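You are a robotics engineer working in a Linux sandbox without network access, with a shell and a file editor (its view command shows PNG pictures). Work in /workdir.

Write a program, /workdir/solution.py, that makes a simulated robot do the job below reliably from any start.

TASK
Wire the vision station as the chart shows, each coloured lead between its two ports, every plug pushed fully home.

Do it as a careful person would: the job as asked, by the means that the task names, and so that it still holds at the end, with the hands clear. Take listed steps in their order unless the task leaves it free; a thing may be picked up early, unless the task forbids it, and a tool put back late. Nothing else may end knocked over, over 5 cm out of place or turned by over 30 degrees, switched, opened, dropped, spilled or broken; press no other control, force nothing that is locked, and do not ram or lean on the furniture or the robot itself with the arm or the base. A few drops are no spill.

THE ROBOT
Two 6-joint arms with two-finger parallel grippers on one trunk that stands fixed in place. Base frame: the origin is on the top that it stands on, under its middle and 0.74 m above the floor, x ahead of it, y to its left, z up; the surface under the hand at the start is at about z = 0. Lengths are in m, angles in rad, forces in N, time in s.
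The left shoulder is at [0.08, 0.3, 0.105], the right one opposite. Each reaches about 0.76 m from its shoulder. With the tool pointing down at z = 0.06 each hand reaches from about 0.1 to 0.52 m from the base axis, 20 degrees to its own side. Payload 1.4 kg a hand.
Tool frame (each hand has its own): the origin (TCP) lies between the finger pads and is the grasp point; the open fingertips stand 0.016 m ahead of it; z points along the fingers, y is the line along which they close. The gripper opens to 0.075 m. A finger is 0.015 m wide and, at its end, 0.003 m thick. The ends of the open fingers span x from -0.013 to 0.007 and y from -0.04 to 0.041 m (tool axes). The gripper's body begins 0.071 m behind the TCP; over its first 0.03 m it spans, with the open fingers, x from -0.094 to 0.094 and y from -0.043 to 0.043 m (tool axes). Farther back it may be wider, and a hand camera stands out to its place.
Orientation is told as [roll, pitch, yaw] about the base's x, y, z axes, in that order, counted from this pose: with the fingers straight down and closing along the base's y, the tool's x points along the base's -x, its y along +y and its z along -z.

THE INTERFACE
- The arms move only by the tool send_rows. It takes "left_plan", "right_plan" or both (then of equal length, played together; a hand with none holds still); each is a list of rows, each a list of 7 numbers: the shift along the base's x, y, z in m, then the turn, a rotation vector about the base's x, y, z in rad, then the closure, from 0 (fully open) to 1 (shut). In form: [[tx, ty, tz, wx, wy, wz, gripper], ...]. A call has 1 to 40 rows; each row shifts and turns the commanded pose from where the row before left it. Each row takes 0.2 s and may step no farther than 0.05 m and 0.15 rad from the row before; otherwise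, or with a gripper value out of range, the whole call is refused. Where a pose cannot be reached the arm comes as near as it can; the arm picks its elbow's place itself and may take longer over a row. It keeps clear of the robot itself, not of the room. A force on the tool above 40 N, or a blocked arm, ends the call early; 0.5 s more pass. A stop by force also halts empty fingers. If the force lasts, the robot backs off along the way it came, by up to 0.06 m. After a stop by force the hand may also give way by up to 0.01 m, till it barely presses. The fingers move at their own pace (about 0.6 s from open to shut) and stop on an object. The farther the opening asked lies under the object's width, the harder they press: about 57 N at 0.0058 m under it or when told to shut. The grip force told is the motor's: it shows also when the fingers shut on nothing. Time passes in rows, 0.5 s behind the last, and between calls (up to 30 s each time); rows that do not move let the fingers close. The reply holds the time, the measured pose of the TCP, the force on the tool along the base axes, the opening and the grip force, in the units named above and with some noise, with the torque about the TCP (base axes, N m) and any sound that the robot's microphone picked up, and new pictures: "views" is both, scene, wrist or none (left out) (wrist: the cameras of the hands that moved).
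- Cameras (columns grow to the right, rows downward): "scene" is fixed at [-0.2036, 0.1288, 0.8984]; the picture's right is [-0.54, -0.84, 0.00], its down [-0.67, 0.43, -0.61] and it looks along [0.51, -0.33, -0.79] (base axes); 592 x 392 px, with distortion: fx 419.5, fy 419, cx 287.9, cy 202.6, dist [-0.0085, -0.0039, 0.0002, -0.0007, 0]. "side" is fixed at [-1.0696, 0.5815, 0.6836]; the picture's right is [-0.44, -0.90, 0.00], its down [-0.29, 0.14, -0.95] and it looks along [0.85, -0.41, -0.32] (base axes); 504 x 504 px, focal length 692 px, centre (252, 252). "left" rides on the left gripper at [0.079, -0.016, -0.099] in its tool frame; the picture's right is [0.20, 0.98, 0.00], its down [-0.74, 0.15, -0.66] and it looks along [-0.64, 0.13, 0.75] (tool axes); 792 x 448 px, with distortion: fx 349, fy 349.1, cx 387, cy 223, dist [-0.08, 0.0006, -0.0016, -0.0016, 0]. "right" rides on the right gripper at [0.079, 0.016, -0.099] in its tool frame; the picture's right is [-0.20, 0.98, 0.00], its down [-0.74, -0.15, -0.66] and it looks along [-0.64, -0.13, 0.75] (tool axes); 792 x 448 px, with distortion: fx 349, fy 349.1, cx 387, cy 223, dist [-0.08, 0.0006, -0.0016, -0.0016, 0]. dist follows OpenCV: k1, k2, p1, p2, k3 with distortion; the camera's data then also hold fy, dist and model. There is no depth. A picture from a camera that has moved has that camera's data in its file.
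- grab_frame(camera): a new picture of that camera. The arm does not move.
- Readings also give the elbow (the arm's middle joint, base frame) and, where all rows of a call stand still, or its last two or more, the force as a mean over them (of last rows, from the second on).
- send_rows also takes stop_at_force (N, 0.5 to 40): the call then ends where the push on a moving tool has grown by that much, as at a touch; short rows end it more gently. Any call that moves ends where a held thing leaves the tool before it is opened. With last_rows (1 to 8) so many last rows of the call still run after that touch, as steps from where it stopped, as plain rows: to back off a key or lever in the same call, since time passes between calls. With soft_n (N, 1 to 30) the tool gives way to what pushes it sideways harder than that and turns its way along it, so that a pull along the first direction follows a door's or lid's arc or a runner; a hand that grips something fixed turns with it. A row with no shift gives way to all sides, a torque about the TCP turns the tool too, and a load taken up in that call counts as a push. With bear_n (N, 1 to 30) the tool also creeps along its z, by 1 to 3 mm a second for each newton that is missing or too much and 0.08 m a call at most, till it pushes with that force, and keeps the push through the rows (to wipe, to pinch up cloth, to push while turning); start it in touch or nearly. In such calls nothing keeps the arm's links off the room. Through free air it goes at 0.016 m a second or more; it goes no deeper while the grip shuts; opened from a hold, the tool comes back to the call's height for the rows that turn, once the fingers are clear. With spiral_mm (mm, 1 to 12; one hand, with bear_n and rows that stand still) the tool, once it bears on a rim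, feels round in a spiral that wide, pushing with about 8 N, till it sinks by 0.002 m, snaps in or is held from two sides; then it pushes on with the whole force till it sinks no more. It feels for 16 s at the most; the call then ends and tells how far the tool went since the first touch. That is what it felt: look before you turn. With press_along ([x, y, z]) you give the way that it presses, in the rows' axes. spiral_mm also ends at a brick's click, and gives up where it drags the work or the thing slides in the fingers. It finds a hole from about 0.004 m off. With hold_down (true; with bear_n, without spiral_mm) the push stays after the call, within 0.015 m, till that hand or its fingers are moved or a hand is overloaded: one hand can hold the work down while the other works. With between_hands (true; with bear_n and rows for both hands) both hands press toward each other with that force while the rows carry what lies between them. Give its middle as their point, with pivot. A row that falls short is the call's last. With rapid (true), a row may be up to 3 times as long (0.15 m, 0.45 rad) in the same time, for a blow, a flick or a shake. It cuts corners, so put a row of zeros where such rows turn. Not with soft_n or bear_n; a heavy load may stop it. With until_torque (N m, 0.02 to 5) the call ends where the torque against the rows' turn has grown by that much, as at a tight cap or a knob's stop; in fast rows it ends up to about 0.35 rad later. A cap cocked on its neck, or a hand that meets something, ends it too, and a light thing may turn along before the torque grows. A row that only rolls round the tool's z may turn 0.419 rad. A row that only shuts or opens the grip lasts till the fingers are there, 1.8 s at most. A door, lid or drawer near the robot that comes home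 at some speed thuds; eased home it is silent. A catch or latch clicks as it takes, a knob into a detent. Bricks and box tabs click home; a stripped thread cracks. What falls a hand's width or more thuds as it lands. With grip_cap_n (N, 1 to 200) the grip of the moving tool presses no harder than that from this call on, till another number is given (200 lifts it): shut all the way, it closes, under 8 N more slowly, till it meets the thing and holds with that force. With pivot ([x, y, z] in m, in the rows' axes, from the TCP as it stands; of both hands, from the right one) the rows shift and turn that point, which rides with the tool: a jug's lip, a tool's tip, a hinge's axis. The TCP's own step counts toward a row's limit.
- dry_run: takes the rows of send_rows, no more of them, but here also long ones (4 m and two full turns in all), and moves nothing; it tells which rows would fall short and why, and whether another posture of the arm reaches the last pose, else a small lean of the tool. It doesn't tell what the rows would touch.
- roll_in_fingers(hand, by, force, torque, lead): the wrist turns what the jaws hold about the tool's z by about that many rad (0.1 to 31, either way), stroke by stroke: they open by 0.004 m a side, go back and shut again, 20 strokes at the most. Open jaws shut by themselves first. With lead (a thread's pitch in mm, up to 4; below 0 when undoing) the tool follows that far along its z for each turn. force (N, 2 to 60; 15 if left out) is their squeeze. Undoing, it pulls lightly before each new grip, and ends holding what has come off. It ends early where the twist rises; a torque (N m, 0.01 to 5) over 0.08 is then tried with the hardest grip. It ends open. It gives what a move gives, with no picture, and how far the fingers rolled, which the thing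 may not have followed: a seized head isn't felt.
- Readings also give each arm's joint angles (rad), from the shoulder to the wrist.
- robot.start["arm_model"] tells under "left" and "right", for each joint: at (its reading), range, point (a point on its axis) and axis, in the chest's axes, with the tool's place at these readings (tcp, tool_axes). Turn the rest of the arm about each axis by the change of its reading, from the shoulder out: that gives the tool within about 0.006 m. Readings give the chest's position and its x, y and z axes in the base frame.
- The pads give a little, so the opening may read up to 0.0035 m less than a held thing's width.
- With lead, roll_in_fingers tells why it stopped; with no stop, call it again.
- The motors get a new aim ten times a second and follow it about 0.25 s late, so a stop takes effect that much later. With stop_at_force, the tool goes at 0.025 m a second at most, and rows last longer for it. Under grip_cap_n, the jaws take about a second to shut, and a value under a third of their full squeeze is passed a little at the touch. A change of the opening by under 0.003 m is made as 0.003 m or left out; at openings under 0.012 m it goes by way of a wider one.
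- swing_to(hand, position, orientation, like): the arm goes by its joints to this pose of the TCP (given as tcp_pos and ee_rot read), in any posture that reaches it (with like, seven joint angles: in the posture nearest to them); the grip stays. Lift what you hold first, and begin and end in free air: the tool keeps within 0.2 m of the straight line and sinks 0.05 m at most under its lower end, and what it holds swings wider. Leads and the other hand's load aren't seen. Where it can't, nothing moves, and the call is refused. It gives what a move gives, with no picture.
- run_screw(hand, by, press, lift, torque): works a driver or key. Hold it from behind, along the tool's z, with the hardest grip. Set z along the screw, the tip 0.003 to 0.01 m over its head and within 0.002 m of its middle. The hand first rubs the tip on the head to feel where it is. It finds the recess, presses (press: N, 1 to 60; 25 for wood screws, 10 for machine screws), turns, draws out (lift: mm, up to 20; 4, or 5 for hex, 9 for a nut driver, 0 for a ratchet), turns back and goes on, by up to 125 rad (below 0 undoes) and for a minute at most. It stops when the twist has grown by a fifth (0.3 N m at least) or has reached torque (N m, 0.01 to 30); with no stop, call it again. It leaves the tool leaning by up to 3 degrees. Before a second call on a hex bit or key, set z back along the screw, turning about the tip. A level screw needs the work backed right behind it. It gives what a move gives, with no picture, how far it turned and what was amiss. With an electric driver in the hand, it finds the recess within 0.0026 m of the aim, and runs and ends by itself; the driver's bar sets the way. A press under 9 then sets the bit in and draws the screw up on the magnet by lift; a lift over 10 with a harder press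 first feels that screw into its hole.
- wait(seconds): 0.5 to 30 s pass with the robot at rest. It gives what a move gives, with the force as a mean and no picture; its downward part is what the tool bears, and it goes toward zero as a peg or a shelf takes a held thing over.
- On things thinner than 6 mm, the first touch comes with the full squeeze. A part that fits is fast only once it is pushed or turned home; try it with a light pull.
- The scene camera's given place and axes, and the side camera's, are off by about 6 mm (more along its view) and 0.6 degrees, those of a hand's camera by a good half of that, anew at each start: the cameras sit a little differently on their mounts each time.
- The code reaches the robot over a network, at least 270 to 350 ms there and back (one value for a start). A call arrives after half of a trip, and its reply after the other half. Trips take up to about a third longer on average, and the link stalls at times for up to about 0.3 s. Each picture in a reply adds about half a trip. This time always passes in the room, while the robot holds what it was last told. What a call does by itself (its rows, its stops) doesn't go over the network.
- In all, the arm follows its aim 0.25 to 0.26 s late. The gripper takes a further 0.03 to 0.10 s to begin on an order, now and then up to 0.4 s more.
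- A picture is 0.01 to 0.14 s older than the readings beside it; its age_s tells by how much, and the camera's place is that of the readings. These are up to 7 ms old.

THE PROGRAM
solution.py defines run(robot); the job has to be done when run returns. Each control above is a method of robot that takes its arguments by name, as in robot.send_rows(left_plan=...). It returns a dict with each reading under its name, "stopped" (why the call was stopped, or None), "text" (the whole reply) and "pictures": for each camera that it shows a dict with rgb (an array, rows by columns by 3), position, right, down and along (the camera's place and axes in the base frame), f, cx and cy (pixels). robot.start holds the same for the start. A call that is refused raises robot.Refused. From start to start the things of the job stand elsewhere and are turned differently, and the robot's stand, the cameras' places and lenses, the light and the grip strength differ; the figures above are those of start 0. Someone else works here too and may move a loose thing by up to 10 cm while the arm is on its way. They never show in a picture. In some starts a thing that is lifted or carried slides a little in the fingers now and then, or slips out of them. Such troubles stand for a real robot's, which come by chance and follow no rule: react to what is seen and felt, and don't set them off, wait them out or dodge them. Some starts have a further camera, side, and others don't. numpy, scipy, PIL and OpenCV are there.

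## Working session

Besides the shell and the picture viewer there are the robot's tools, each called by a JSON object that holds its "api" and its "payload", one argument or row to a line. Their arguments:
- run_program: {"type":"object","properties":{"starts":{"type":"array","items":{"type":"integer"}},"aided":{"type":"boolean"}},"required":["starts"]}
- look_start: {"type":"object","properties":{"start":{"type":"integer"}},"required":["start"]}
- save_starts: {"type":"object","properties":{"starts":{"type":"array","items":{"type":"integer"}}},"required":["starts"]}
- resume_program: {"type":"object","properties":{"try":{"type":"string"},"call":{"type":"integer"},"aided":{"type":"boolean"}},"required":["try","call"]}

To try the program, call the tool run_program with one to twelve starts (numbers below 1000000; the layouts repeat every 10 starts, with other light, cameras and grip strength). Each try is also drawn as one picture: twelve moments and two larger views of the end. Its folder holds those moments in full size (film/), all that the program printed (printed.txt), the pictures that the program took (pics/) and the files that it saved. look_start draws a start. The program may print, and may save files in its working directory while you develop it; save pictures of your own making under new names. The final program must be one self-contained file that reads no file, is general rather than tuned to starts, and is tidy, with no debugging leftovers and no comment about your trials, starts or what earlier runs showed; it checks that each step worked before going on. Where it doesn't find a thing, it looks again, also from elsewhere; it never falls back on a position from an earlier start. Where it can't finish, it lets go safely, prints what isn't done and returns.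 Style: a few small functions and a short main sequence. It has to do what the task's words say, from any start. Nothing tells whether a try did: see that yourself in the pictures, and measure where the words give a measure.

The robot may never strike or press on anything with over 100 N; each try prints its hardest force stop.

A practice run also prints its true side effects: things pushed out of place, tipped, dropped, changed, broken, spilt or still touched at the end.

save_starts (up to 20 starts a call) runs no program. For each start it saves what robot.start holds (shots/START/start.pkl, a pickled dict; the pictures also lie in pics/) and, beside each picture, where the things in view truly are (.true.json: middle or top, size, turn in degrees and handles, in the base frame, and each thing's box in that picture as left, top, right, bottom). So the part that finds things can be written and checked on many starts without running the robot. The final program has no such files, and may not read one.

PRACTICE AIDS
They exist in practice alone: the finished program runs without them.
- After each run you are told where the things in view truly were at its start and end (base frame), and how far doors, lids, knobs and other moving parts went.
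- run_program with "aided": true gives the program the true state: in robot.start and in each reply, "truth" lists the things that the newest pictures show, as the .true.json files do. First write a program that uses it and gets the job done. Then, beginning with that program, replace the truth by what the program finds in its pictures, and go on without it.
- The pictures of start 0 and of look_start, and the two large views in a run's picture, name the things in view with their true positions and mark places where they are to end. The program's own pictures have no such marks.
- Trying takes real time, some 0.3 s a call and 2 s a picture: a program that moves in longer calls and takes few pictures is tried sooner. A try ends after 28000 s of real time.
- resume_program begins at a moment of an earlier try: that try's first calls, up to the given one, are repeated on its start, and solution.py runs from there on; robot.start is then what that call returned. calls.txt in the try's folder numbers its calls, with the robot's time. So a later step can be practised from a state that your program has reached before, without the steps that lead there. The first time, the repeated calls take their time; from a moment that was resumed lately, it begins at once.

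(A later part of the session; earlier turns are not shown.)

{"api": "run_program", "payload": {
  "starts": [0,1,4]
}}

```text
start 0: the program ran to its end; ended at 42 s after 26 calls; force stops 0; side effects: none; picture: runs/004_start0/film.png
truly, at the start (base frame, m): green lead middle [0.198, -0.113, 0.004]; green plug middle [0.287, -0.18, 0.008], turned -81.0 degrees; green plug middle [0.26, -0.022, 0.008], turned -81.0 degrees; red lead middle [0.113, 0.071, 0.004]; red plug middle [0.205, 0.012, 0.008], turned -75.0 degrees; red plug middle [0.165, 0.167, 0.008], turned -75.0 degrees; yellow lead middle [0.563, -0.522, 0.004]; yellow plug middle [0.517, -0.423, 0.008], turned -22.0 degrees; yellow plug middle [0.665, -0.483, 0.008], turned -22.0 degrees; blue lead middle [0.425, -0.33, 0.004]; blue plug middle [0.379, -0.231, 0.008], turned -22.0 degrees; blue plug middle [0.527, -0.292, 0.008], turned -22.0 degrees; wiring chart middle [0.617, -0.042, 0.191], turned -55.0 degrees; leaflet middle [0.821, 0.284, 0.133], turned 135.0 degrees
truly, at the end (base frame, m): green lead middle [0.198, -0.113, 0.004]; green plug middle [0.287, -0.18, 0.008], turned -81.0 degrees; green plug middle [0.26, -0.022, 0.008], turned -81.0 degrees; red lead middle [0.113, 0.071, 0.004]; red plug middle [0.205, 0.012, 0.008], turned -75.0 degrees; red plug middle [0.165, 0.167, 0.008], turned -75.0 degrees; yellow lead middle [0.563, -0.522, 0.004]; yellow plug middle [0.517, -0.423, 0.008], turned -22.0 degrees; yellow plug middle [0.665, -0.483, 0.008], turned -22.0 degrees; blue lead middle [0.425, -0.33, 0.004]; blue plug middle [0.379, -0.231, 0.008], turned -22.0 degrees; blue plug middle [0.527, -0.292, 0.008], turned -22.0 degrees; wiring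 chart middle [0.617, -0.042, 0.191], turned -55.0 degrees; leaflet middle [0.821, 0.284, 0.133], turned 135.0 degrees
] w [ 3. -1.  0. -1.  0.  3.] -0.0004
14 look seen 7 st [ 0.4009 -0.1327 -0.7868] mount [1.4589 2.9963 3.199 ] o [ 0. -5. 10. 24. 25. 10.] w [-0. -0. -0. -0. -4.  4.] -0.0025
40 [[ 0.7061  0.7081  0.      0.4009]
 [-0.7081  0.7061  0.     -0.1327]
 [ 0.      0.      1.      0.    ]
 [ 0.      0.      0.      1.    ]] [[-0.0053 -0.0088 -0.0074 -0.0099 -0.0093 -0.0065]
 [ 0.0049  0.0059  0.006   0.008   0.0086  0.0059]]
16 look seen 4 st [ 0.4009 -0.1326 -0.7869] mount [1.4774 3.0086 3.2045] o [ 0. -6. 10. 24. 24. 10.] w [ 0. -0. -0. -1. -2. -0.] -0.0016
    yellow [ 0.6587 -0.4886  0.0073] -20.8 [1.3 3. ]
18 look seen 17 st [ 0.4011 -0.1319 -0.7853] mount [1.5768 3.008  3.2514] o [ 0. -5. 11. 21. 21. 10.] w [-1.  2.  1. -3. -2.  5.] -0.0008
    green [ 0.2765 -0.1779  0.0027] -81.2 [ 1.1 -9.5]
    blue [ 0.3715 -0.2323  0.0061] -22.3 [ 2.4 -0.3]
    blue [ 0.5195 -0.2948  0.0084] -21.5 [ 1.7 -4. ]
    blue [ 0.8886 -0.5544  0.0079] -18.3 [9.6 6. ]
    blue [ 1.1246 -0.624   0.0091] -197.7 [-6.2 -6.8]
    blue [ 1.0133 -0.4602  0.0091] -264.1 [2.6 2.1]
    yellow [ 0.5098 -0.4264  0.0074] -23.0 [-0.6 -3. ]
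    yellow [ 0.6621 -0.489   0.0062] -23.7 [-0.6  2.2]
    yellow [ 0.8636 -0.1824  0.0051] -250.6 [ 6.2 12.6]
20 look seen 22 st [ 0.4011 -0.132  -0.7853] mount [1.5661 3.0993 3.2617] o [ 0. -5. 11. 21. 22. 11.] w [-1.  2.  1. -4.  1.  1.] 0.0014
    red [0.1978 0.0156 0.0033] -75.7 [1.3 0.5]
    green [ 0.2785 -0.1811  0.0045] -81.5 [ 1.9 -1.2]
    green [ 0.2518 -0.0225  0.0059] -76.7 [-2.3 -3. ]
    blue [ 0.3709 -0.2337  0.0089] -23.9 [-2.9 -1.1]
    blue [ 0.519  -0.2944  0.0088] -21.5 [1.6 3.2]
    yellow [ 0.512  -0.4264  0.0065] -24.1 [-0.6  5.2]
22 look seen 24 st [ 0.4013 -0.1322 -0.7856] mount [1.5673 3.0884 3.2536] o [ 0. -3.  9. 22. 23. 11.] w [ 3.  3.  1. -0.  6.  1.] 0.0017
    red [0.1982 0.0095 0.0077] -74.4 [-1.7 -1.7]
    red [0.1575 0.1699 0.0041] -76.7 [ 0.9 -8.6]
    green [ 0.2524 -0.0243  0.0067] -80.5 [-0.3  3.3]
    blue [ 0.3711 -0.2335  0.0086] -16.5 [5.5 1.4]
24 look seen 23 st [ 0.4012 -0.1323 -0.7853] mount [1.5824 3.0557 3.2552] o [ 0. -2.  8. 23. 23.  9.] w [ 1.  1.  1. -1.  2. -4.] 0.0021
    red [0.1986 0.0125 0.0064] -78.4 [1.6 1.3]
    green [ 0.251  -0.0261  0.0087] -79.2 [-1. -3.]
    blue [ 0.3735 -0.2344  0.007 ] -16.4 [3.1 0.8]
26 look seen 23 st [ 0.4011 -0.1327 -0.7869] mount [1.5576 3.0726 3.3156] o [ 0. -3.  7. 24. 24. 11.] w [ 2.  1. -1. -1. -2.  4.] 0.002
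    blue [ 0.5193 -0.2955  0.0083] -23.0 [ 0.5 -1.5]

start 1: the program ran to its end; ended at 40 s after 26 calls; force stops 0; side effects: none; picture: runs/004_start1/film.png
truly, at the start (base frame, m): green lead middle [0.226, -0.182, 0.004]; green plug middle [0.343, -0.169, 0.008], turned -34.0 degrees; green plug middle [0.21, -0.08, 0.008], turned -34.0 degrees; red lead middle [0.138, 0.053, 0.004]; red plug middle [0.24, 0.107, 0.008], turned -13.0 degrees; red plug middle [0.084, 0.142, 0.008], turned -13.0 degrees; yellow lead middle [0.678, -0.394, 0.004]; yellow plug middle [0.785, -0.369, 0.008], turned -30.0 degrees; blue lead middle [0.344, -0.324, 0.004]; blue plug middle [0.29, -0.229, 0.008], turned -17.0 degrees; blue plug middle [0.443, -0.276, 0.008], turned -17.0 degrees; wiring chart middle [0.529, 0.027, 0.191], turned -49.0 degrees; leaflet middle [0.821, 0.284, 0.133], turned 135.0 degrees
truly, at the end (base frame, m): green lead middle [0.226, -0.182, 0.004]; green plug middle [0.343, -0.169, 0.008], turned -34.0 degrees; green plug middle [0.21, -0.08, 0.008], turned -34.0 degrees; red lead middle [0.138, 0.053, 0.004]; red plug middle [0.24, 0.107, 0.008], turned -13.0 degrees; red plug middle [0.084, 0.142, 0.008], turned -13.0 degrees; yellow lead middle [0.678, -0.394, 0.004]; yellow plug middle [0.785, -0.369, 0.008], turned -30.0 degrees; blue lead middle [0.344, -0.324, 0.004]; blue plug middle [0.29, -0.229, 0.008], turned -17.0 degrees; blue plug middle [0.443, -0.276, 0.008], turned -17.0 degrees; wiring chart middle [0.529, 0.027, 0.191], turned -49.0 degrees; leaflet middle [0.821, 0.284, 0.133], turned 135.0 degrees
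2322] o [  0.  -5.  11.  28.  12. -25.] w [ 1.  0.  2.  4.  2. -8.] 0.0
12 look seen 13 st [ 0.4    -0.1335 -0.7918] mount [-1.0176 -0.3446 -2.1902] o [  0.  -5.   9.  30.  13. -25.] w [ 1. -1. -1.  1. -0. -1.] -0.0028
14 look seen 12 st [ 0.3998 -0.1329 -0.7897] mount [-0.8754 -0.5045 -2.1901] o [  0.  -5.   9.  31.  10. -26.] w [-1. -1. -1. -0. -4.  4.] -0.0079
40 [[ 0.7041  0.7101  0.      0.3998]
 [-0.7101  0.7041  0.     -0.1329]
 [ 0.      0.      1.      0.    ]
 [ 0.      0.      0.      1.    ]] [[-0.0041 -0.0107 -0.0068 -0.0097 -0.0075 -0.0041]
 [ 0.0051  0.0049  0.0115  0.0039  0.0122  0.0068]]
16 look seen 6 st [ 0.3998 -0.1328 -0.7882] mount [-0.9057 -0.6313 -2.2039] o [  0.  -4.   8.  33.  10. -28.] w [ 0.  0.  1.  4. -1. -2.] -0.0065
    blue [ 1.0333 -0.4864  0.0097] -269.2 [-5.  -7.4]
    yellow [ 0.7804 -0.3743  0.0059] -32.3 [-2.6  0.9]
18 look seen 20 st [ 0.3998 -0.1326 -0.788 ] mount [-0.8799 -0.5064 -2.211 ] o [  0.  -3.   8.  31.   9. -26.] w [-1.  2. -0. -5. -2.  7.] -0.0038
    green [ 0.3342 -0.1669  0.0017] -33.4 [-1.5  6.7]
    blue [ 0.4347 -0.2783  0.0063] -16.7 [1.9 1. ]
    blue [ 0.8772 -0.5562  0.0096] -194.7 [-12.7  -5.1]
    blue [ 0.9658 -0.4264  0.0082] -225.1 [1.  2.7]
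    blue [ 0.9973 -0.4652  0.0093] -107.0 [-5.3  3. ]
    blue [ 1.122  -0.6183  0.0087] -21.9 [5.7 8.9]
20 look seen 23 st [ 0.3998 -0.1326 -0.7878] mount [-0.8747 -0.3981 -2.1913] o [ -0.  -3.   8.  31.   9. -27.] w [-1.  3.  1. -5.  0.  1.] -0.0024
    green [ 0.1999 -0.0779  0.0009] -34.6 [1.2 1.3]
    green [ 0.3352 -0.172   0.0052] -34.2 [-0.9  0.6]
    blue [ 0.2813 -0.2318  0.0068] -17.7 [-0.8 -0.5]
    blue [ 0.4343 -0.2793  0.0079] -18.9 [-2.4  0.3]
    yellow [ 0.7804 -0.3747  0.0064] -37.4 [-3.8  2. ]
22 look seen 25 st [ 0.4001 -0.1327 -0.7878] mount [-0.8755 -0.3291 -2.1735] o [ -0.  -0.   6.  32.  10. -27.] w [ 2.  4.  2. -1.  5.  1.] -0.0007
    red [0.0735 0.1471 0.0027] -12.8 [-0.1 -1. ]
    green [ 0.2008 -0.0841  0.0053] -34.0 [1.1 0.9]
    green [ 0.3363 -0.1739  0.0052] -31.2 [ 2.1 -5. ]
24 look seen 24 st [ 0.4    -0.1327 -0.7879] mount [-0.843  -0.3907 -2.1873] o [  0.  -1.   6.  32.  10. -27.] w [ 0.  1.  1.  1.  3. -7.] -0.001
    green [ 0.3354 -0.1732  0.0073] -32.2 [0.7 1.3]
26 look seen 25 st [ 0.3999 -0.1326 -0.7878] mount [-0.7679 -0.4367 -2.164 ] o [ -0.  -1.   7.  31.   9. -27.] w [ 1. -1. -1. -2. -2.  3.] -0.0021
    blue [ 0.434  -0.2793  0.0081] -17.3 [-0.3  0.5]
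    yellow [ 0.7827 -0.3745  0.0066] -30.7 [0.1 0.1]

start 4: the program ran to its end; ended at 40 s after 26 calls; force stops 0; side effects: none; picture: runs/004_start4/film.png
truly, at the start (base frame, m): green lead middle [0.16, -0.081, 0.005]; green plug middle [0.265, -0.115, 0.008], turned -61.0 degrees; green plug middle [0.189, 0.026, 0.008], turned -62.0 degrees; red lead middle [0.016, 0.11, 0.004]; red plug middle [0.124, 0.125, 0.008], turned -35.0 degrees; red plug middle [-0.007, 0.217, 0.008], turned -35.0 degrees; yellow lead middle [0.43, -0.411, 0.004]; yellow plug middle [0.445, -0.303, 0.008], turned -55.0 degrees; yellow plug middle [0.538, -0.433, 0.008], turned -55.0 degrees; blue lead middle [0.224, -0.148, 0.004]; blue plug middle [0.248, -0.042, 0.008], turned -60.0 degrees; blue plug middle [0.329, -0.18, 0.008], turned -60.0 degrees; wiring chart middle [0.514, 0.083, 0.191], turned -39.0 degrees; leaflet middle [0.75, 0.354, 0.133], turned 135.0 degrees
truly, at the end (base frame, m): green lead middle [0.16, -0.081, 0.005]; green plug middle [0.265, -0.115, 0.008], turned -61.0 degrees; green plug middle [0.189, 0.026, 0.008], turned -62.0 degrees; red lead middle [0.016, 0.11, 0.004]; red plug middle [0.124, 0.125, 0.008], turned -35.0 degrees; red plug middle [-0.007, 0.217, 0.008], turned -35.0 degrees; yellow lead middle [0.43, -0.411, 0.004]; yellow plug middle [0.445, -0.303, 0.008], turned -55.0 degrees; yellow plug middle [0.538, -0.433, 0.008], turned -55.0 degrees; blue lead middle [0.224, -0.148, 0.004]; blue plug middle [0.248, -0.042, 0.008], turned -60.0 degrees; blue plug middle [0.329, -0.18, 0.008], turned -60.0 degrees; wiring chart middle [0.514, 0.083, 0.191], turned -39.0 degrees; leaflet middle [0.75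, 0.354, 0.133], turned 135.0 degrees
2. -2. -2. -2. -3.  3.] -0.0026
    blue [ 0.8812 -0.4131  0.0105] -87.1 [7.2 3.5]
    yellow [ 0.5332 -0.4421  0.009 ] -56.4 [-1.2 -1.6]
18 look seen 19 st [ 0.336  -0.0637 -0.7906] mount [-1.8026  1.697   2.1961] o [ -0.   3.   0.  21.  28. -32.] w [-0.  1.  1. -6.  4.  1.] -0.0032
    green [ 0.2618 -0.1186  0.0052] -63.1 [-0.2 -2. ]
    green [0.1888 0.0112 0.0133] -103.4 [21.2 -5.1]
    green [0.1874 0.0181 0.0092] -63.7 [ 0.2 -1.3]
    blue [ 0.327  -0.1844  0.0066] -59.9 [-0.5  1.3]
    blue [ 0.2465 -0.0441  0.0057] -60.3 [0.3 1. ]
    blue [ 0.7749 -0.4683  0.0104] -21.7 [13.1 16.2]
    blue [ 0.8221 -0.4878  0.0086] -200.6 [-11.3  -7. ]
    blue [ 1.0575 -0.5616  0.0088] 0.9 [11.8  3.1]
    yellow [ 0.4442 -0.3088  0.0052] -55.1 [1.2 0.4]
    yellow [ 0.5351 -0.4412  0.007 ] -56.3 [-0.6 -0.8]
20 look seen 17 st [ 0.3358 -0.0637 -0.7898] mount [-1.7856  1.8427  2.2087] o [ -1.   4.  -0.  21.  28. -33.] w [-2.  3.  1. -4.  4.  2.] -0.0031
    red [0.1233 0.123  0.0069] -34.0 [-1.7  1.9]
    green [ 0.2628 -0.1201  0.006 ] -61.3 [-1.8  0.8]
    green [0.1865 0.0227 0.0058] -63.3 [ 1.4 -0. ]
    blue [ 0.3289 -0.1849  0.0054] -60.2 [ 1.3 -1.5]
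    yellow [ 0.4441 -0.309   0.0068] -56.4 [-1.1 -2.8]
22 look seen 22 st [ 0.336  -0.0635 -0.7897] mount [-1.7451  1.7694  2.237 ] o [ -0.   5.  -0.  21.  28. -33.] w [ 0.  5.  4.  2.  4. -1.] -0.0018
    red [-0.0091  0.2168  0.006 ] -35.0 [-0.1  1.8]
    red [0.1234 0.1234 0.0059] -34.6 [-2.1 -1.7]
    green [ 0.2633 -0.1214  0.0068] -61.1 [-0.6 -2.2]
    green [0.1872 0.0213 0.0062] -61.8 [ 0.6 -0.4]
    blue [ 0.3276 -0.1853  0.0073] -60.0 [-0.4 -0.5]
    blue [ 0.2482 -0.0463  0.0061] -60.4 [ 0.5 -1.6]
    blue [ 1.3705 -0.1246 -0.0012] -142.7 [0.7 3.2]
24 look seen 22 st [ 0.3354 -0.0636 -0.7887] mount [-1.6691  1.7958  2.2925] o [ -1.   6.  -1.  24.  27. -35.] w [-1.  3.  2. -0. -2. -9.] -0.0003
    red [0.1226 0.1232 0.0072] -34.5 [-0.7  1.8]
    green [0.1864 0.0215 0.0073] -62.5 [0.6 0.3]
    green [ 0.2636 -0.121   0.0069] -61.5 [-0.7 -0. ]
    blue [ 0.2456 -0.0469  0.0086] -59.9 [-0.4  0.1]
    blue [ 0.3306 -0.1861  0.0061] -57.8 [ 1.8 -0.2]
26 look seen 23 st [ 0.3354 -0.0638 -0.7896] mount [-1.6665  1.7853  2.3372] o [ -1.   6.  -2.  25.  27. -34.] w [-0.  1. -1. -4. -1.  1.] -0.0005
    blue [ 0.2462 -0.0491  0.009 ] -56.8 [-1.2 -3.5]
    blue [ 1.2485 -0.2267  0.0106] -92.1 [ 7.5 -2.4]
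    blue [ 1.2732 -0.2259  0.0106] -92.5 [ 7.4 -2.1]
    yellow [ 0.4447 -0.3093  0.0061] -53.2 [ 2.1 -0.4]
```

```bash
cd /workdir && ls && cat core.py
```

```text
__pycache__
ba0.py
core.py
dev.py
exp1.py
fitplug0.py
fitplug1.py
kin.py
mont.py
pics
rec.py
runs
shots
solution.py
start0
tmp
"""Wires the vision station with the right arm, guided by its hand camera."""
import itertools

import cv2
import numpy as np

# Station frame: origin on the bench under the middle of the controller's front,
# x along the row, y into the fronts, z up.
PORT_Z = 0.042
PORTS = {"LIGHT": (-0.2358, "round"), "CAMERA": (-0.160, "lan"), "OUT 1": (-0.085, "round"),
         "OUT 2": (-0.051, "round"), "LAN": (-0.017, "lan"), "USB": (0.017, "usb"),
         "IN 1": (0.051, "round"), "IN 2": (0.085, "round"), "BEACON": (0.160, "usb"),
         "SENSOR": (0.2358, "round")}
MOUTHS = {"round": (0.0066, 0.0066), "lan": (0.0132, 0.009), "usb": (0.0132, 0.0056)}
NOSES = {"round": 0.010, "lan": 0.013, "usb": 0.009}
LED = (0.0951, 0.0379)
PRINT_SPOTS = ([(x, 0.021) for x in np.linspace(-0.085, 0.085, 11)]
               + [(x, 0.038) for x in np.linspace(-0.075, 0.015, 6)]
               + [(x + d, 0.021) for x in (-0.2358, -0.16, 0.16, 0.2358) for d in (-0.013, 0, 0.013)])
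TEXEL = 0.0004
HUES = {"red": (2, 18), "green": (130, 25), "blue": (225, 18), "yellow": (49, 12)}

JOINTS = [0, 1, 3, 4, 5, 6]
STIFFNESS = np.array([80, 80, 80, 10, 10, 10.0])
PLAY = np.array([0.005, 0.012, 0.009, 0.011, 0.010, 0.007])
FINGERTIPS = np.array([[0.007, -0.0392, 0.016], [0.007, 0.0408, 0.016]])
TIP_PIXELS = [(288, 187), (488, 153)]
TIP_SHAPES = [[(-2, 0), (2.5, 0), (8, 10), (12.4, 20), (-15.6, 20)],
              [(-2, 0), (2, 0), (20.3, 20), (-5, 20), (-5.2, 4)]]
TILT = 0.65


class Trouble(Exception):
    """A step did not work."""


# ---------------------------------------------------------------- geometry

def pose(shift=(0, 0, 0), turn=(0, 0, 0)):
    T = np.eye(4)
    T[:3, :3] = cv2.Rodrigues(np.array(turn, float))[0]
    T[:3, 3] = shift
    return T


def turn_of(R):
    w = np.array([R[2, 1] - R[1, 2], R[0, 2] - R[2, 0], R[1, 0] - R[0, 1]]) / 2
    return w if R.trace() > 2.9999 else cv2.Rodrigues(np.array(R))[0].ravel()


def step_between(A, B):
    """Shift and rotation vector, in base axes, that take pose A to pose B."""
    return np.r_[B[:3, 3] - A[:3, 3], turn_of(B[:3, :3] @ A[:3, :3].T)]


def stepped(A, step):
    T = pose(turn=step[3:]) @ A
    T[:3, 3] = A[:3, 3] + step[:3]
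    return T


def apply(T, points):
    return np.asarray(points) @ T[:3, :3].T + T[:3, 3]


inv = np.linalg.inv
DOWN = np.diag([-1.0, 1, -1, 1])
MOUNT = pose((0.079, 0.0165, -0.0995), (-0.5161, -0.6316, 1.689))


def hand_pose(position, yaw, tilt):
    """Tool pose whose fingers lean by tilt from straight down toward yaw."""
    return pose(position, (0, 0, yaw)) @ pose(turn=(0, -tilt, 0)) @ DOWN


def robust_fit(residual, x0, prior, rounds=4, start=None):
    """Gauss-Newton with a Cauchy loss and a Gaussian prior; returns estimate and covariance."""
    x, information = x0.copy() if start is None else start.copy(), inv(prior)
    for k in range(rounds):
        r = residual(x)
        J = np.array([residual(x + d) - r for d in 1e-5 * np.eye(len(x))]).T / 1e-5
        JW = J.T / (1 + (r / max(2.0, np.median(np.abs(r)) * 2)) ** 2)
        covariance = inv(JW @ J + information)
        x -= covariance @ (JW @ r + information @ (x - x0))
    return x, covariance


# ---------------------------------------------------------------- arm

class Arm:
    """The right arm: kinematics, and moves that make up for the joints' friction."""

    def __init__(self, robot):
        self.robot = robot
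        model, chest = robot.start["arm_model"]["right"], robot.start["chest position"]
        self.q0, self.limits, self.points, axes = (
            np.array(model[key])[JOINTS] for key in ("at", "range", "point", "axis"))
        self.points += chest
        self.axes = axes / np.linalg.norm(axes, axis=1)[:, None]
        self.tool0 = pose(np.add(model["tcp"], chest),
                          cv2.Rodrigues(np.array(model["tool_axes"]).T)[0].ravel())
        self.q, self.grip, self.load = self.q0, 0.0, np.zeros(6)
        self.read(robot.start)
        self.command = self.q.copy()
        self.lead = np.array([-PLAY, PLAY])

    def chain(self, q):
        """Tool pose, and a point and the direction of each joint's axis."""
        T, points, axes = np.eye(4), [], []
        for point, axis, angle in zip(self.points, self.axes, q - self.q0):
            points.append(apply(T, point))
            axes.append(T[:3, :3] @ axis)
            link = pose(turn=axis * angle)
            link[:3, 3] = point - link[:3, :3] @ point
            T = T @ link
        return T @ self.tool0, np.array(points), np.array(axes)

    def fk(self, q):
        return self.chain(q)[0]

    def jacobian(self, q):
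        T, points, axes = self.chain(q)
        return T, np.vstack([np.cross(axes, T[:3, 3] - points).T, axes.T])

    def ik(self, target, q, margin=0.08):
        """Joint angles nearest to the target pose, and by how much they miss it."""
        weight = np.array([1, 1, 1, 0.2, 0.2, 0.2])
        for _ in range(40):
            T, J = self.jacobian(q)
            miss, J = step_between(T, target) * weight, J * weight[:, None]
            if miss @ miss < 1e-12:
                break
            d = np.linalg.solve(J.T @ J + 1e-5 * np.eye(6), J.T @ miss)
            q = np.clip(q + d * min(1, 0.4 / np.abs(d).max()),
                        self.limits[:, 0] + margin, self.limits[:, 1] - margin)
        return q, np.linalg.norm(miss)

    def read(self, reply):
        roll, pitch, yaw = reply["right_ee_rot"]
        T = hand_pose(reply["right_tcp_pos"], yaw, -pitch) @ pose(turn=(-roll, 0, 0))
        self.q = self.ik(T, np.array(reply["right_joint angles"])[JOINTS], -0.1)[0]
        self.width, self.reply = reply["right_width"], reply

    def send(self, commands):
        """Plays commanded joint angles, one a row; False where the robot ended them early."""
        poses = [self.fk(q) for q in [self.command] + commands]
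        rows = []
        for A, B in zip(poses, poses[1:]):
            step = step_between(A, B)
            n = 1 + int(max(np.linalg.norm(step[:3]) / 0.045, np.linalg.norm(step[3:]) / 0.14))
            rows += [[*map(float, step / n), float(self.grip)]] * n
        for k in range(0, len(rows), 40):
            reply = self.robot.send_rows(right_plan=rows[k:k + 40])
            self.read(reply)
            if reply["stopped"] or "out of reach" in reply["text"]:
                print("move ended early:", reply["stopped"] or "out of reach")
                self.command, self.lead = self.q.copy(), np.array([-PLAY, PLAY])
                return False
        self.command = commands[-1]
        return True

    def follow(self, path, free=True):
        """Runs through joint angles, each command leading by the joint's dead band."""
        commands, last, command = [], self.q, self.command
        start, moving = self.q, np.zeros(6)
        for q in path:
            way = np.sign(q - last) * (np.abs(q - last) > 0.0007)
            moving = np.where(way != 0, way, moving)
            command = q + np.where(moving > 0, self.lead[1],
                                   np.where(moving < 0, self.lead[0], self.lead.mean(0)))
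            commands.append(command)
            last = np.where(way != 0, q, last)
        done = self.send(commands + [command])
        if done and free:
            miss = np.clip(path[-1] - self.q, -0.015, 0.015)
            self.lead += miss * (moving != 0) * np.where([moving < 0, moving > 0], 0.7, 0.35)
        return done

    def set_width(self, width, rows=3):
        self.grip = float(np.clip(1 - width / 0.075, 0, 1))
        return self.send([self.command] * rows)


# ---------------------------------------------------------------- pictures

class View:
    """A hand camera picture with its lens and its pose in the base frame."""

    def __init__(self, picture, T):
        self.rgb, self.T = picture["rgb"].astype(np.float32), T
        self.grey = self.rgb.mean(2)
        self.K = np.array([[picture["f"], 0, picture["cx"]],
                           [0, picture.get("fy", picture["f"]), picture["cy"]], [0, 0, 1.0]])
        self.dist = np.array(picture.get("dist", np.zeros(5)), float)

    def project(self, points, T=None):
        p = apply(inv(self.T if T is None else T), points)
        x, y = (p[..., k] / np.maximum(p[..., 2], 0.005) for k in (0, 1))
        k1, k2, p1, p2, k3 = self.dist
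        r2 = np.minimum(x * x + y * y, 3.5)
        radial = 1 + r2 * (k1 + r2 * (k2 + r2 * k3))
        u = x * radial + 2 * p1 * x * y + p2 * (r2 + 2 * x * x)
        v = y * radial + 2 * p2 * x * y + p1 * (r2 + 2 * y * y)
        return np.stack([u, v], -1) * self.K.diagonal()[:2] + self.K[:2, 2]

    def on_level(self, pixels, z):
        """Where the pixels' rays meet the level z, and how deep that is in the view."""
        flat = cv2.undistortPointsIter(np.reshape(pixels, (-1, 1, 2)).astype(float), self.K,
                                       self.dist, None, None, (3, 20, 1e-6)).reshape(-1, 2)
        rays = np.c_[flat, np.ones(len(flat))] @ self.T[:3, :3].T
        depth = (z - self.T[2, 3]) / np.minimum(rays[:, 2], -1e-3)
        return self.T[:3, 3] + rays * depth[:, None], depth

    def holds(self, pixels, margin=3):
        size = np.array(self.grey.shape[::-1])
        return ((pixels > margin) & (pixels < size - 1 - margin)).all(-1)


def sample(image, pixels):
    pixels = pixels.astype(np.float32)
    return cv2.remap(image, pixels[..., 0], pixels[..., 1], cv2.INTER_LINEAR,
                     borderMode=cv2.BORDER_REPLICATE)


def best_match(image, template):
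    """Sub-pixel offset of the template from the image's middle, and its correlation."""
    score = cv2.matchTemplate(image, template, cv2.TM_CCOEFF_NORMED)
    _, best, _, (x, y) = cv2.minMaxLoc(score)
    if not (0 < x < score.shape[1] - 1 and 0 < y < score.shape[0] - 1):
        return np.zeros(2), 0.0
    fine = [(a - c) / (2 * (a - 2 * b + c) - 1e-9)
            for a, b, c in (score[y, x - 1:x + 2], score[y - 1:y + 2, x])]
    return np.add((x, y), fine) - (np.array(score.shape[::-1]) - 1) / 2, best


def spot_template(width, height, round_):
    """A dark port, or lamp, on a plain front."""
    nx, ny = int((width / 2 + 0.004) / TEXEL), int((height / 2 + 0.004) / TEXEL)
    y, x = np.abs(np.mgrid[-ny:ny + 1, -nx:nx + 1]) * TEXEL
    outside = np.hypot(x, y) - width / 2 if round_ else np.maximum(x - width / 2, y - height / 2)
    return cv2.GaussianBlur(np.clip(outside / TEXEL + 0.5, 0, 1).astype(np.float32), (0, 0), 1.3)


def find_fingertip(view, pixel, shape):
    template = np.ones((8 * 27, 8 * 45), np.float32)
    corners = (np.array(shape) + (22, 6) + 0.5) * 8
    corners[corners[:, 1] > 200, 1] += 4
    cv2.fillPoly(template, [corners.round().astype(np.int32)], 0)
    template = cv2.GaussianBlur(cv2.resize(template, (45, 27), interpolation=cv2.INTER_AREA), (0, 0), 0.8)
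    x, y = pixel
    offset, score = best_match(view.rgb[y - 36:y + 51, x - 52:x + 53].max(2), template)
    return pixel + offset, score


def dark_spots(view):
    """Pixels that are darker than a whole ring around them, darkest first."""
    level = np.log(cv2.GaussianBlur(view.grey, (0, 0), 1.2) + 10)
    depth = np.zeros_like(level)
    for radius in (7, 11):
        ring = np.zeros((2 * radius + 1,) * 2, np.uint8)
        cv2.circle(ring, (radius, radius), radius, 1)
        depth = np.maximum(depth, cv2.erode(level, ring) - level)
    depth = cv2.GaussianBlur(depth, (0, 0), 1.5)
    rows, columns = np.nonzero((depth == cv2.dilate(depth, np.ones((13, 13)))) & (depth > 0.08))
    return np.c_[columns, rows][np.argsort(-depth[rows, columns])[:45]].astype(float)


def find_port_row(view):
    """Station pose that explains most dark spots as ports, with those ports and spots."""
    pixels = dark_spots(view)
    if len(pixels) < 6:
        return None
    places = view.on_level(pixels, PORT_Z)[0] @ [1, 1j, 0]
    camera = view.T[:3, 3] @ [1, 1j, 0]
    xs = np.array([x for x, _ in PORTS.values()])
    best, found = 4.5, None
    for a, b in itertools.permutations(places, 2):
        for xa, xb in itertools.combinations(xs, 2):
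            along = (b - a) / (xb - xa)
            if abs(abs(along) - 1) > 0.2 or ((camera - a) / along).imag > 0:
                continue
            gaps = np.abs((a + (xs - xa) * along)[:, None] - places)
            slack = 0.003 + 0.35 * np.abs((xs - xa) * (xs - xb))
            fits = gaps.min(1) < slack
            score = np.sum(fits * (1 - gaps.min(1) / 0.02))
            if score > best:
                middle = a - xa * along
                best, found = score, ((middle.real, middle.imag, np.angle(along)),
                                      xs[fits], pixels[gaps.argmin(1)[fits]])
    return found


class Tracker:
    """Kalman filter for the station's pose and for the errors of arm and camera.

    State: station x, y, yaw; camera mount (6); fixed joint errors (6); joint errors
    that change with the posture (6); scale error of the learnt print.
    """

    SPREAD = np.r_[0.05, 0.05, 0.2, [0.003] * 3, [0.006] * 3, 0.01, 0.025, 0.025, [0.04] * 3,
                   [0.004] * 3, [0.008] * 3, 0.01]

    def __init__(self, arm):
        self.arm, self.q = arm, arm.q
        self.x, self.P = np.zeros(22), np.diag(self.SPREAD ** 2)
        self.marks, self.seen = [], 0

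    def station(self, x=None):
        x = self.x if x is None else x
        return pose((x[0], x[1], 0), (0, 0, x[2]))

    def joint_error(self, q):
        return self.x[9:15] + self.x[15:21] * self.memory(q)

    def memory(self, q):
        return np.exp(-np.linalg.norm(q - self.q) / 0.5 - 0.005)

    def tool(self):
        return self.arm.fk(self.arm.q + self.joint_error(self.arm.q))

    def mount(self, x):
        return MOUNT @ pose(x[3:6], x[6:9])

    def camera(self, x):
        return self.arm.fk(self.q + x[9:15] + x[15:21]) @ self.mount(x)

    def on_front(self, spots, x):
        """Base frame points of (along, above the ports, is learnt print) on the fronts."""
        along, up, learnt = np.moveaxis(np.asarray(spots, float), -1, 0)
        return apply(self.station(x),
                     np.stack([along, 0 * up, PORT_Z + up * (1 + learnt * x[21])], -1))

    def front_pixels(self, view, spot, nx, ny):
        rows, columns = np.mgrid[-ny:ny + 1, -nx:nx + 1] * TEXEL
        return view.project(self.on_front(spot + np.stack([columns, rows, 0 * rows], -1), self.x))

    def look(self):
        """Takes a picture and corrects the state by the marks that it shows."""
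        picture = self.arm.robot.grab_frame(camera="right")["pictures"]["right"]
        keep = np.ones(22)
        keep[15:21] = self.memory(self.arm.q)
        self.q, self.x = self.arm.q, self.x * keep
        self.P = self.P * np.outer(keep, keep) + np.diag((1 - keep ** 2) * self.SPREAD ** 2)
        view = View(picture, self.camera(self.x))
        self.match(view)
        return view

    def match(self, view):
        x0, self.seen = self.x, 0
        for reach in (0.011, 0.003):
            spots, pixels = self.find_marks(view, reach)
            if len(spots) < 3:
                self.x = x0
                break
            self.x, P = robust_fit(self.mark_residual(view, spots, pixels, 0.35), x0, self.P,
                                   start=self.x)
            view.T = self.camera(self.x)
        else:
            misses = np.linalg.norm(view.project(self.on_front(spots, self.x)) - pixels, axis=1)
            self.P, self.seen = P, int(np.sum(misses < 1))
        view.T = self.camera(self.x)

    def mark_residual(self, view, spots, pixels, noise):
        return lambda x: (view.project(self.on_front(spots, x), self.camera(x)) - pixels).ravel() / noise

    def find_marks(self, view, reach):
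        spots, pixels, n = [], [], int(reach / TEXEL)
        for spot, template in self.marks:
            ny, nx = np.array(template.shape) // 2
            grid = self.front_pixels(view, spot, nx + n, ny + n)
            fineness = np.ptp(grid[:, nx + n], axis=0).max() / len(grid)
            if fineness < 0.2 or not view.holds(grid[n:-n, n:-n]).all():
                continue
            if fineness < 0.6:
                template = cv2.GaussianBlur(template, (0, 0), 0.45 / fineness)
            offset, score = best_match(sample(view.grey, grid), template)
            if score > 0.85:
                spots.append(spot)
                pixels.append(view.project(self.on_front(spot + np.r_[offset * TEXEL, 0], self.x)))
        return np.array(spots), np.array(pixels)

    def find_fingers(self, view):
        """Places the camera on the hand by the tips of the open fingers."""
        pixels, scores = zip(*map(find_fingertip, [view] * 2, TIP_PIXELS, TIP_SHAPES))
        if min(scores) < 0.9:
            return False
        self.x, self.P = robust_fit(
            lambda x: (view.project(FINGERTIPS, self.mount(x)) - pixels).ravel() / 0.6, self.x, self.P)
        view.T = self.camera(self.x)
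        return True

    def find_station(self, view):
        found = find_port_row(view)
        if found is None:
            return False
        before = self.x.copy(), self.P
        self.x[:3], xs, pixels = found
        spots = np.c_[xs, np.zeros((len(xs), 2))]
        self.x, self.P = robust_fit(self.mark_residual(view, spots, pixels, 2.0), self.x, self.P)
        self.marks = [(np.array([x, 0, 0]), spot_template(*MOUTHS[kind], kind == "round"))
                      for x, kind in PORTS.values()]
        self.marks.append((np.r_[LED, 0], spot_template(0.005, 0.005, True)))
        view.T = self.camera(self.x)
        self.match(view)
        if self.seen < 6:
            (self.x, self.P), self.marks = before, []
        return self.seen >= 6

    def learn_print(self, view, spots):
        """Keeps patches of the labels as marks, for when plugs hide the ports."""
        for spot in spots:
            grid = self.front_pixels(view, np.r_[spot, 1], 20, 15)
            if view.holds(grid).all() and (grid[..., 1] < 175 - 0.17 * (grid[..., 0] - 288)).all():
                self.marks.append((np.r_[spot, 1], sample(view.grey, grid)))


# ---------------------------------------------------------------- plugs
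# Plug frame: origin in the middle of the body's front face, x along the nose, z up.

def plug_corners():
    """The chamfered body's 24 corners, then two rings of 16 for the boot."""
    half, ring = np.array([0.0299, 0.0173, 0.016]) / 2, np.arange(16) * np.pi / 8
    body = [np.multiply(signs, half - 0.003 * (1 - axis)) - (half[0], 0, 0)
            for signs in itertools.product((-1, 1), repeat=3) for axis in np.eye(3)]
    return np.vstack([body] + [np.c_[np.full(16, x), r * np.cos(ring), r * np.sin(ring)]
                               for x, r in ((-0.0299, 0.0054), (-0.042, 0.0034))])


PLUG = plug_corners()
MIDDLE = np.array([-0.015, 0, 0])


def colour_map(view, colour):
    hue, saturation, _ = cv2.split(cv2.cvtColor(cv2.GaussianBlur(view.rgb, (0, 0), 0.6), cv2.COLOR_RGB2HSV))
    middle, spread = HUES[colour]
    return (np.clip((spread - np.abs((hue - middle + 180) % 360 - 180)) / 4 + 0.5, 0, 1)
            * np.clip((saturation - 0.25) / 0.2, 0, 1))


def plug_outline(view, T):
    """Points of the plug on its outline in the picture, and the outward normals there."""
    pixels = view.project(apply(T, PLUG)).astype(np.float32)
    hulls = [cv2.convexHull(pixels[a:b], returnPoints=False).ravel() + a for a, b in ((0, 24), (24, 56))]
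    points, normals = [], []
    for hull, other in zip(hulls, hulls[::-1]):
        for i, j in zip(hull, np.roll(hull, -1)):
            edge = pixels[j] - pixels[i]
            length = np.linalg.norm(edge)
            n = min(int(length / 1.5 + 0.5), 40) * (min(i, j) < 40)
            for t in (np.arange(n) + 0.5) / max(n, 1):
                if cv2.pointPolygonTest(pixels[other], tuple(map(float, pixels[i] + t * edge)), True) < -1.5:
                    points.append(PLUG[i] + t * (PLUG[j] - PLUG[i]))
                    normals.append((edge[1] / length, -edge[0] / length))
    return np.reshape(points, (-1, 3)), np.reshape(normals, (-1, 2))


def find_edges(view, colours, pixels, normals, reach):
    """Where the colour ends along each normal, to a fraction of a pixel."""
    along = np.arange(-reach - 3, reach + 3.1, 0.5)
    sums = sample(colours, pixels[:, None] + along[:, None] * normals[:, None]).cumsum(1)
    drop, along = (2 * sums[:, 6:-6] - sums[:, :-12] - sums[:, 12:]) / 6, along[6:-6] + 0.25
    best = (drop - 0.02 * np.abs(along)).argmax(1)
    edges = pixels + along[best, None] * normals
    across = np.arange(-2.5, 2.6, 0.5)
    for _ in range(2):
        rgb = sample(view.rgb, edges[:, None] + across[:, None] * normals[:, None])
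        rgb -= rgb[:, -2:].mean(1, keepdims=True)
        inner = rgb[:, :2].mean(1, keepdims=True)
        share = np.clip((rgb * inner).sum(2) / ((inner ** 2).sum(2) + 1), 0, 1)
        edges += (share.sum(1, keepdims=True) - len(across) / 2) / 2 * normals
    return edges, (drop[np.arange(len(best)), best] > 0.5) & view.holds(edges)


def fit_plug(view, colours, guess, spread, reaches=(8, 5, 3, 2), start=None):
    """Plug pose that fits its outline, and the share of the outline that agrees."""
    def placed(x):
        return guess @ pose(MIDDLE + x[:3], x[3:]) @ pose(-MIDDLE)

    def misses(x):
        return ((view.project(apply(placed(x), points[found])) - edges[found]) * normals[found]).sum(1)

    x = np.zeros(6) if start is None else np.array(start, float)
    for reach in reaches:
        points, normals = plug_outline(view, placed(x))
        if len(points) < 12:
            return guess, 0.0
        edges, found = find_edges(view, colours, view.project(apply(placed(x), points)), normals, reach)
        if found.sum() < 10:
            return guess, 0.0
        x, _ = robust_fit(lambda x: misses(x) / 0.4, np.zeros(6), np.diag(np.square(spread)), 2, x)
    return placed(x), np.sum(np.abs(misses(x)) < 0.8) / len(points)


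def silhouette(view, T, corner=(0, 0), shape=None):
    mask = np.zeros(view.grey.shape if shape is None else shape, np.uint8)
    pixels = ((view.project(apply(T, PLUG)) - corner) * 16).astype(np.int32)
    for part in (pixels[:24], pixels[24:]):
        cv2.fillConvexPoly(mask, cv2.convexHull(part), 1, shift=4)
    return mask


def overlap(view, colours, T, middle, size):
    """How well the plug at this pose covers the colour in a window of the picture."""
    corner = np.maximum(np.subtract(middle, size), 0).astype(int)
    window = colours[corner[1]:corner[1] + 2 * size, corner[0]:corner[0] + 2 * size]
    mask = silhouette(view, T, corner, window.shape)
    return (mask * window).sum() / (np.maximum(mask, window).sum() + 1)


LYING = (0.01, 0.01, 0.002, 0.1, 0.08, 0.3)


def lying_plugs(view, colour, hidden):
    """Poses of the plugs of this colour that the picture shows on the bench."""
    colours = colour_map(view, colour)
    thickness = cv2.distanceTransform(((colours > 0.5) & ~hidden).astype(np.uint8), cv2.DIST_L2, 5)
    thickness = cv2.GaussianBlur(thickness, (0, 0), 2)
    rows, columns = np.nonzero((thickness == cv2.dilate(thickness, np.ones((15, 15)))) & (thickness > 2.5))
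    plugs = []
    for pixel in zip(columns, rows):
        (place,), (depth,) = view.on_level(pixel, 0.008)
        scale = view.K[0, 0] / depth
        if not 0.004 < thickness[pixel[::-1]] / scale < 0.016:
            continue
        guesses = [pose(place, (0, 0, yaw)) @ pose(-MIDDLE) for yaw in np.arange(24) * np.pi / 12]
        guesses.sort(key=lambda T: -overlap(view, colours, T, pixel, int(0.035 * scale)))
        guesses = [guesses[0], next(T for T in guesses if T[:3, 0] @ guesses[0][:3, 0] < -0.5)]
        T, quality = max((fit_plug(view, colours, T, LYING) for T in guesses), key=lambda fit: fit[1])
        if quality > 0.55 and all(np.linalg.norm(T[:3, 3] - other[:3, 3]) > 0.02 for other in plugs):
            plugs.append(T)
    return plugs


# ---------------------------------------------------------------- the hand

class Hand:
    """Moves the true tool, as the tracker knows it."""

    def __init__(self, robot):
        self.arm = Arm(robot)
        self.eye = Tracker(self.arm)

    def move(self, *targets, pace=0.025, free=True):
        arm, path, T = self.arm, [], self.eye.tool()
        q = arm.q + self.eye.joint_error(arm.q)
        for target in targets:
            step = step_between(T, target)
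            n = 1 + int(max(np.linalg.norm(step[:3]), np.linalg.norm(step[3:]) / 5) / pace)
            for k in range(n):
                q = arm.ik(stepped(T, step * (k + 1) / n), q)[0]
                path.append(q - self.eye.joint_error(q - self.eye.x[9:15]))
            T = target
        return arm.follow(path, free)

    def settle(self, target, tolerance, tries=4):
        for _ in range(tries):
            if np.linalg.norm(step_between(self.eye.tool(), target) * [1, 1, 1, 0.03, 0.03, 0.03]) < tolerance:
                break
            self.move(target, pace=0.01)

    def before_station(self, x, y, z, tilt, yaw=0.0):
        return self.eye.station() @ hand_pose((x, y, z), np.pi / 2 + yaw, tilt)


def survey(hand):
    eye = hand.eye
    fingers = False
    for place, yaw, tilt in (((0.28, -0.32, 0.14), 0.0, 0.1), ((0.26, -0.22, 0.22), 0.8, 0.65),
                             ((0.22, -0.18, 0.22), 0.8, 0.65), ((0.30, -0.25, 0.22), 0.8, 0.65)):
        hand.move(hand_pose(place, yaw, tilt))
        view = eye.look()
        fingers = fingers or eye.find_fingers(view)
        if fingers and (eye.marks or tilt > 0.5 and eye.find_station(view)):
            break
    else:
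        raise Trouble("the station was not found")
    for x, y, z, tilt, yaw in ((0.12, -0.14, 0.15, 0.35, -0.4), (-0.08, -0.1, 0.15, 0.3, 0.4)):
        hand.move(hand.before_station(x, y, z, tilt, yaw))
        eye.look()
    for x in (-0.17, 0.0, 0.17):
        hand.move(hand.before_station(x, -0.07, 0.15, 0.85))
        view = eye.look()
        eye.learn_print(view, [s for s in PRINT_SPOTS if abs(s[0] - x * 1.15) < 0.098])
```

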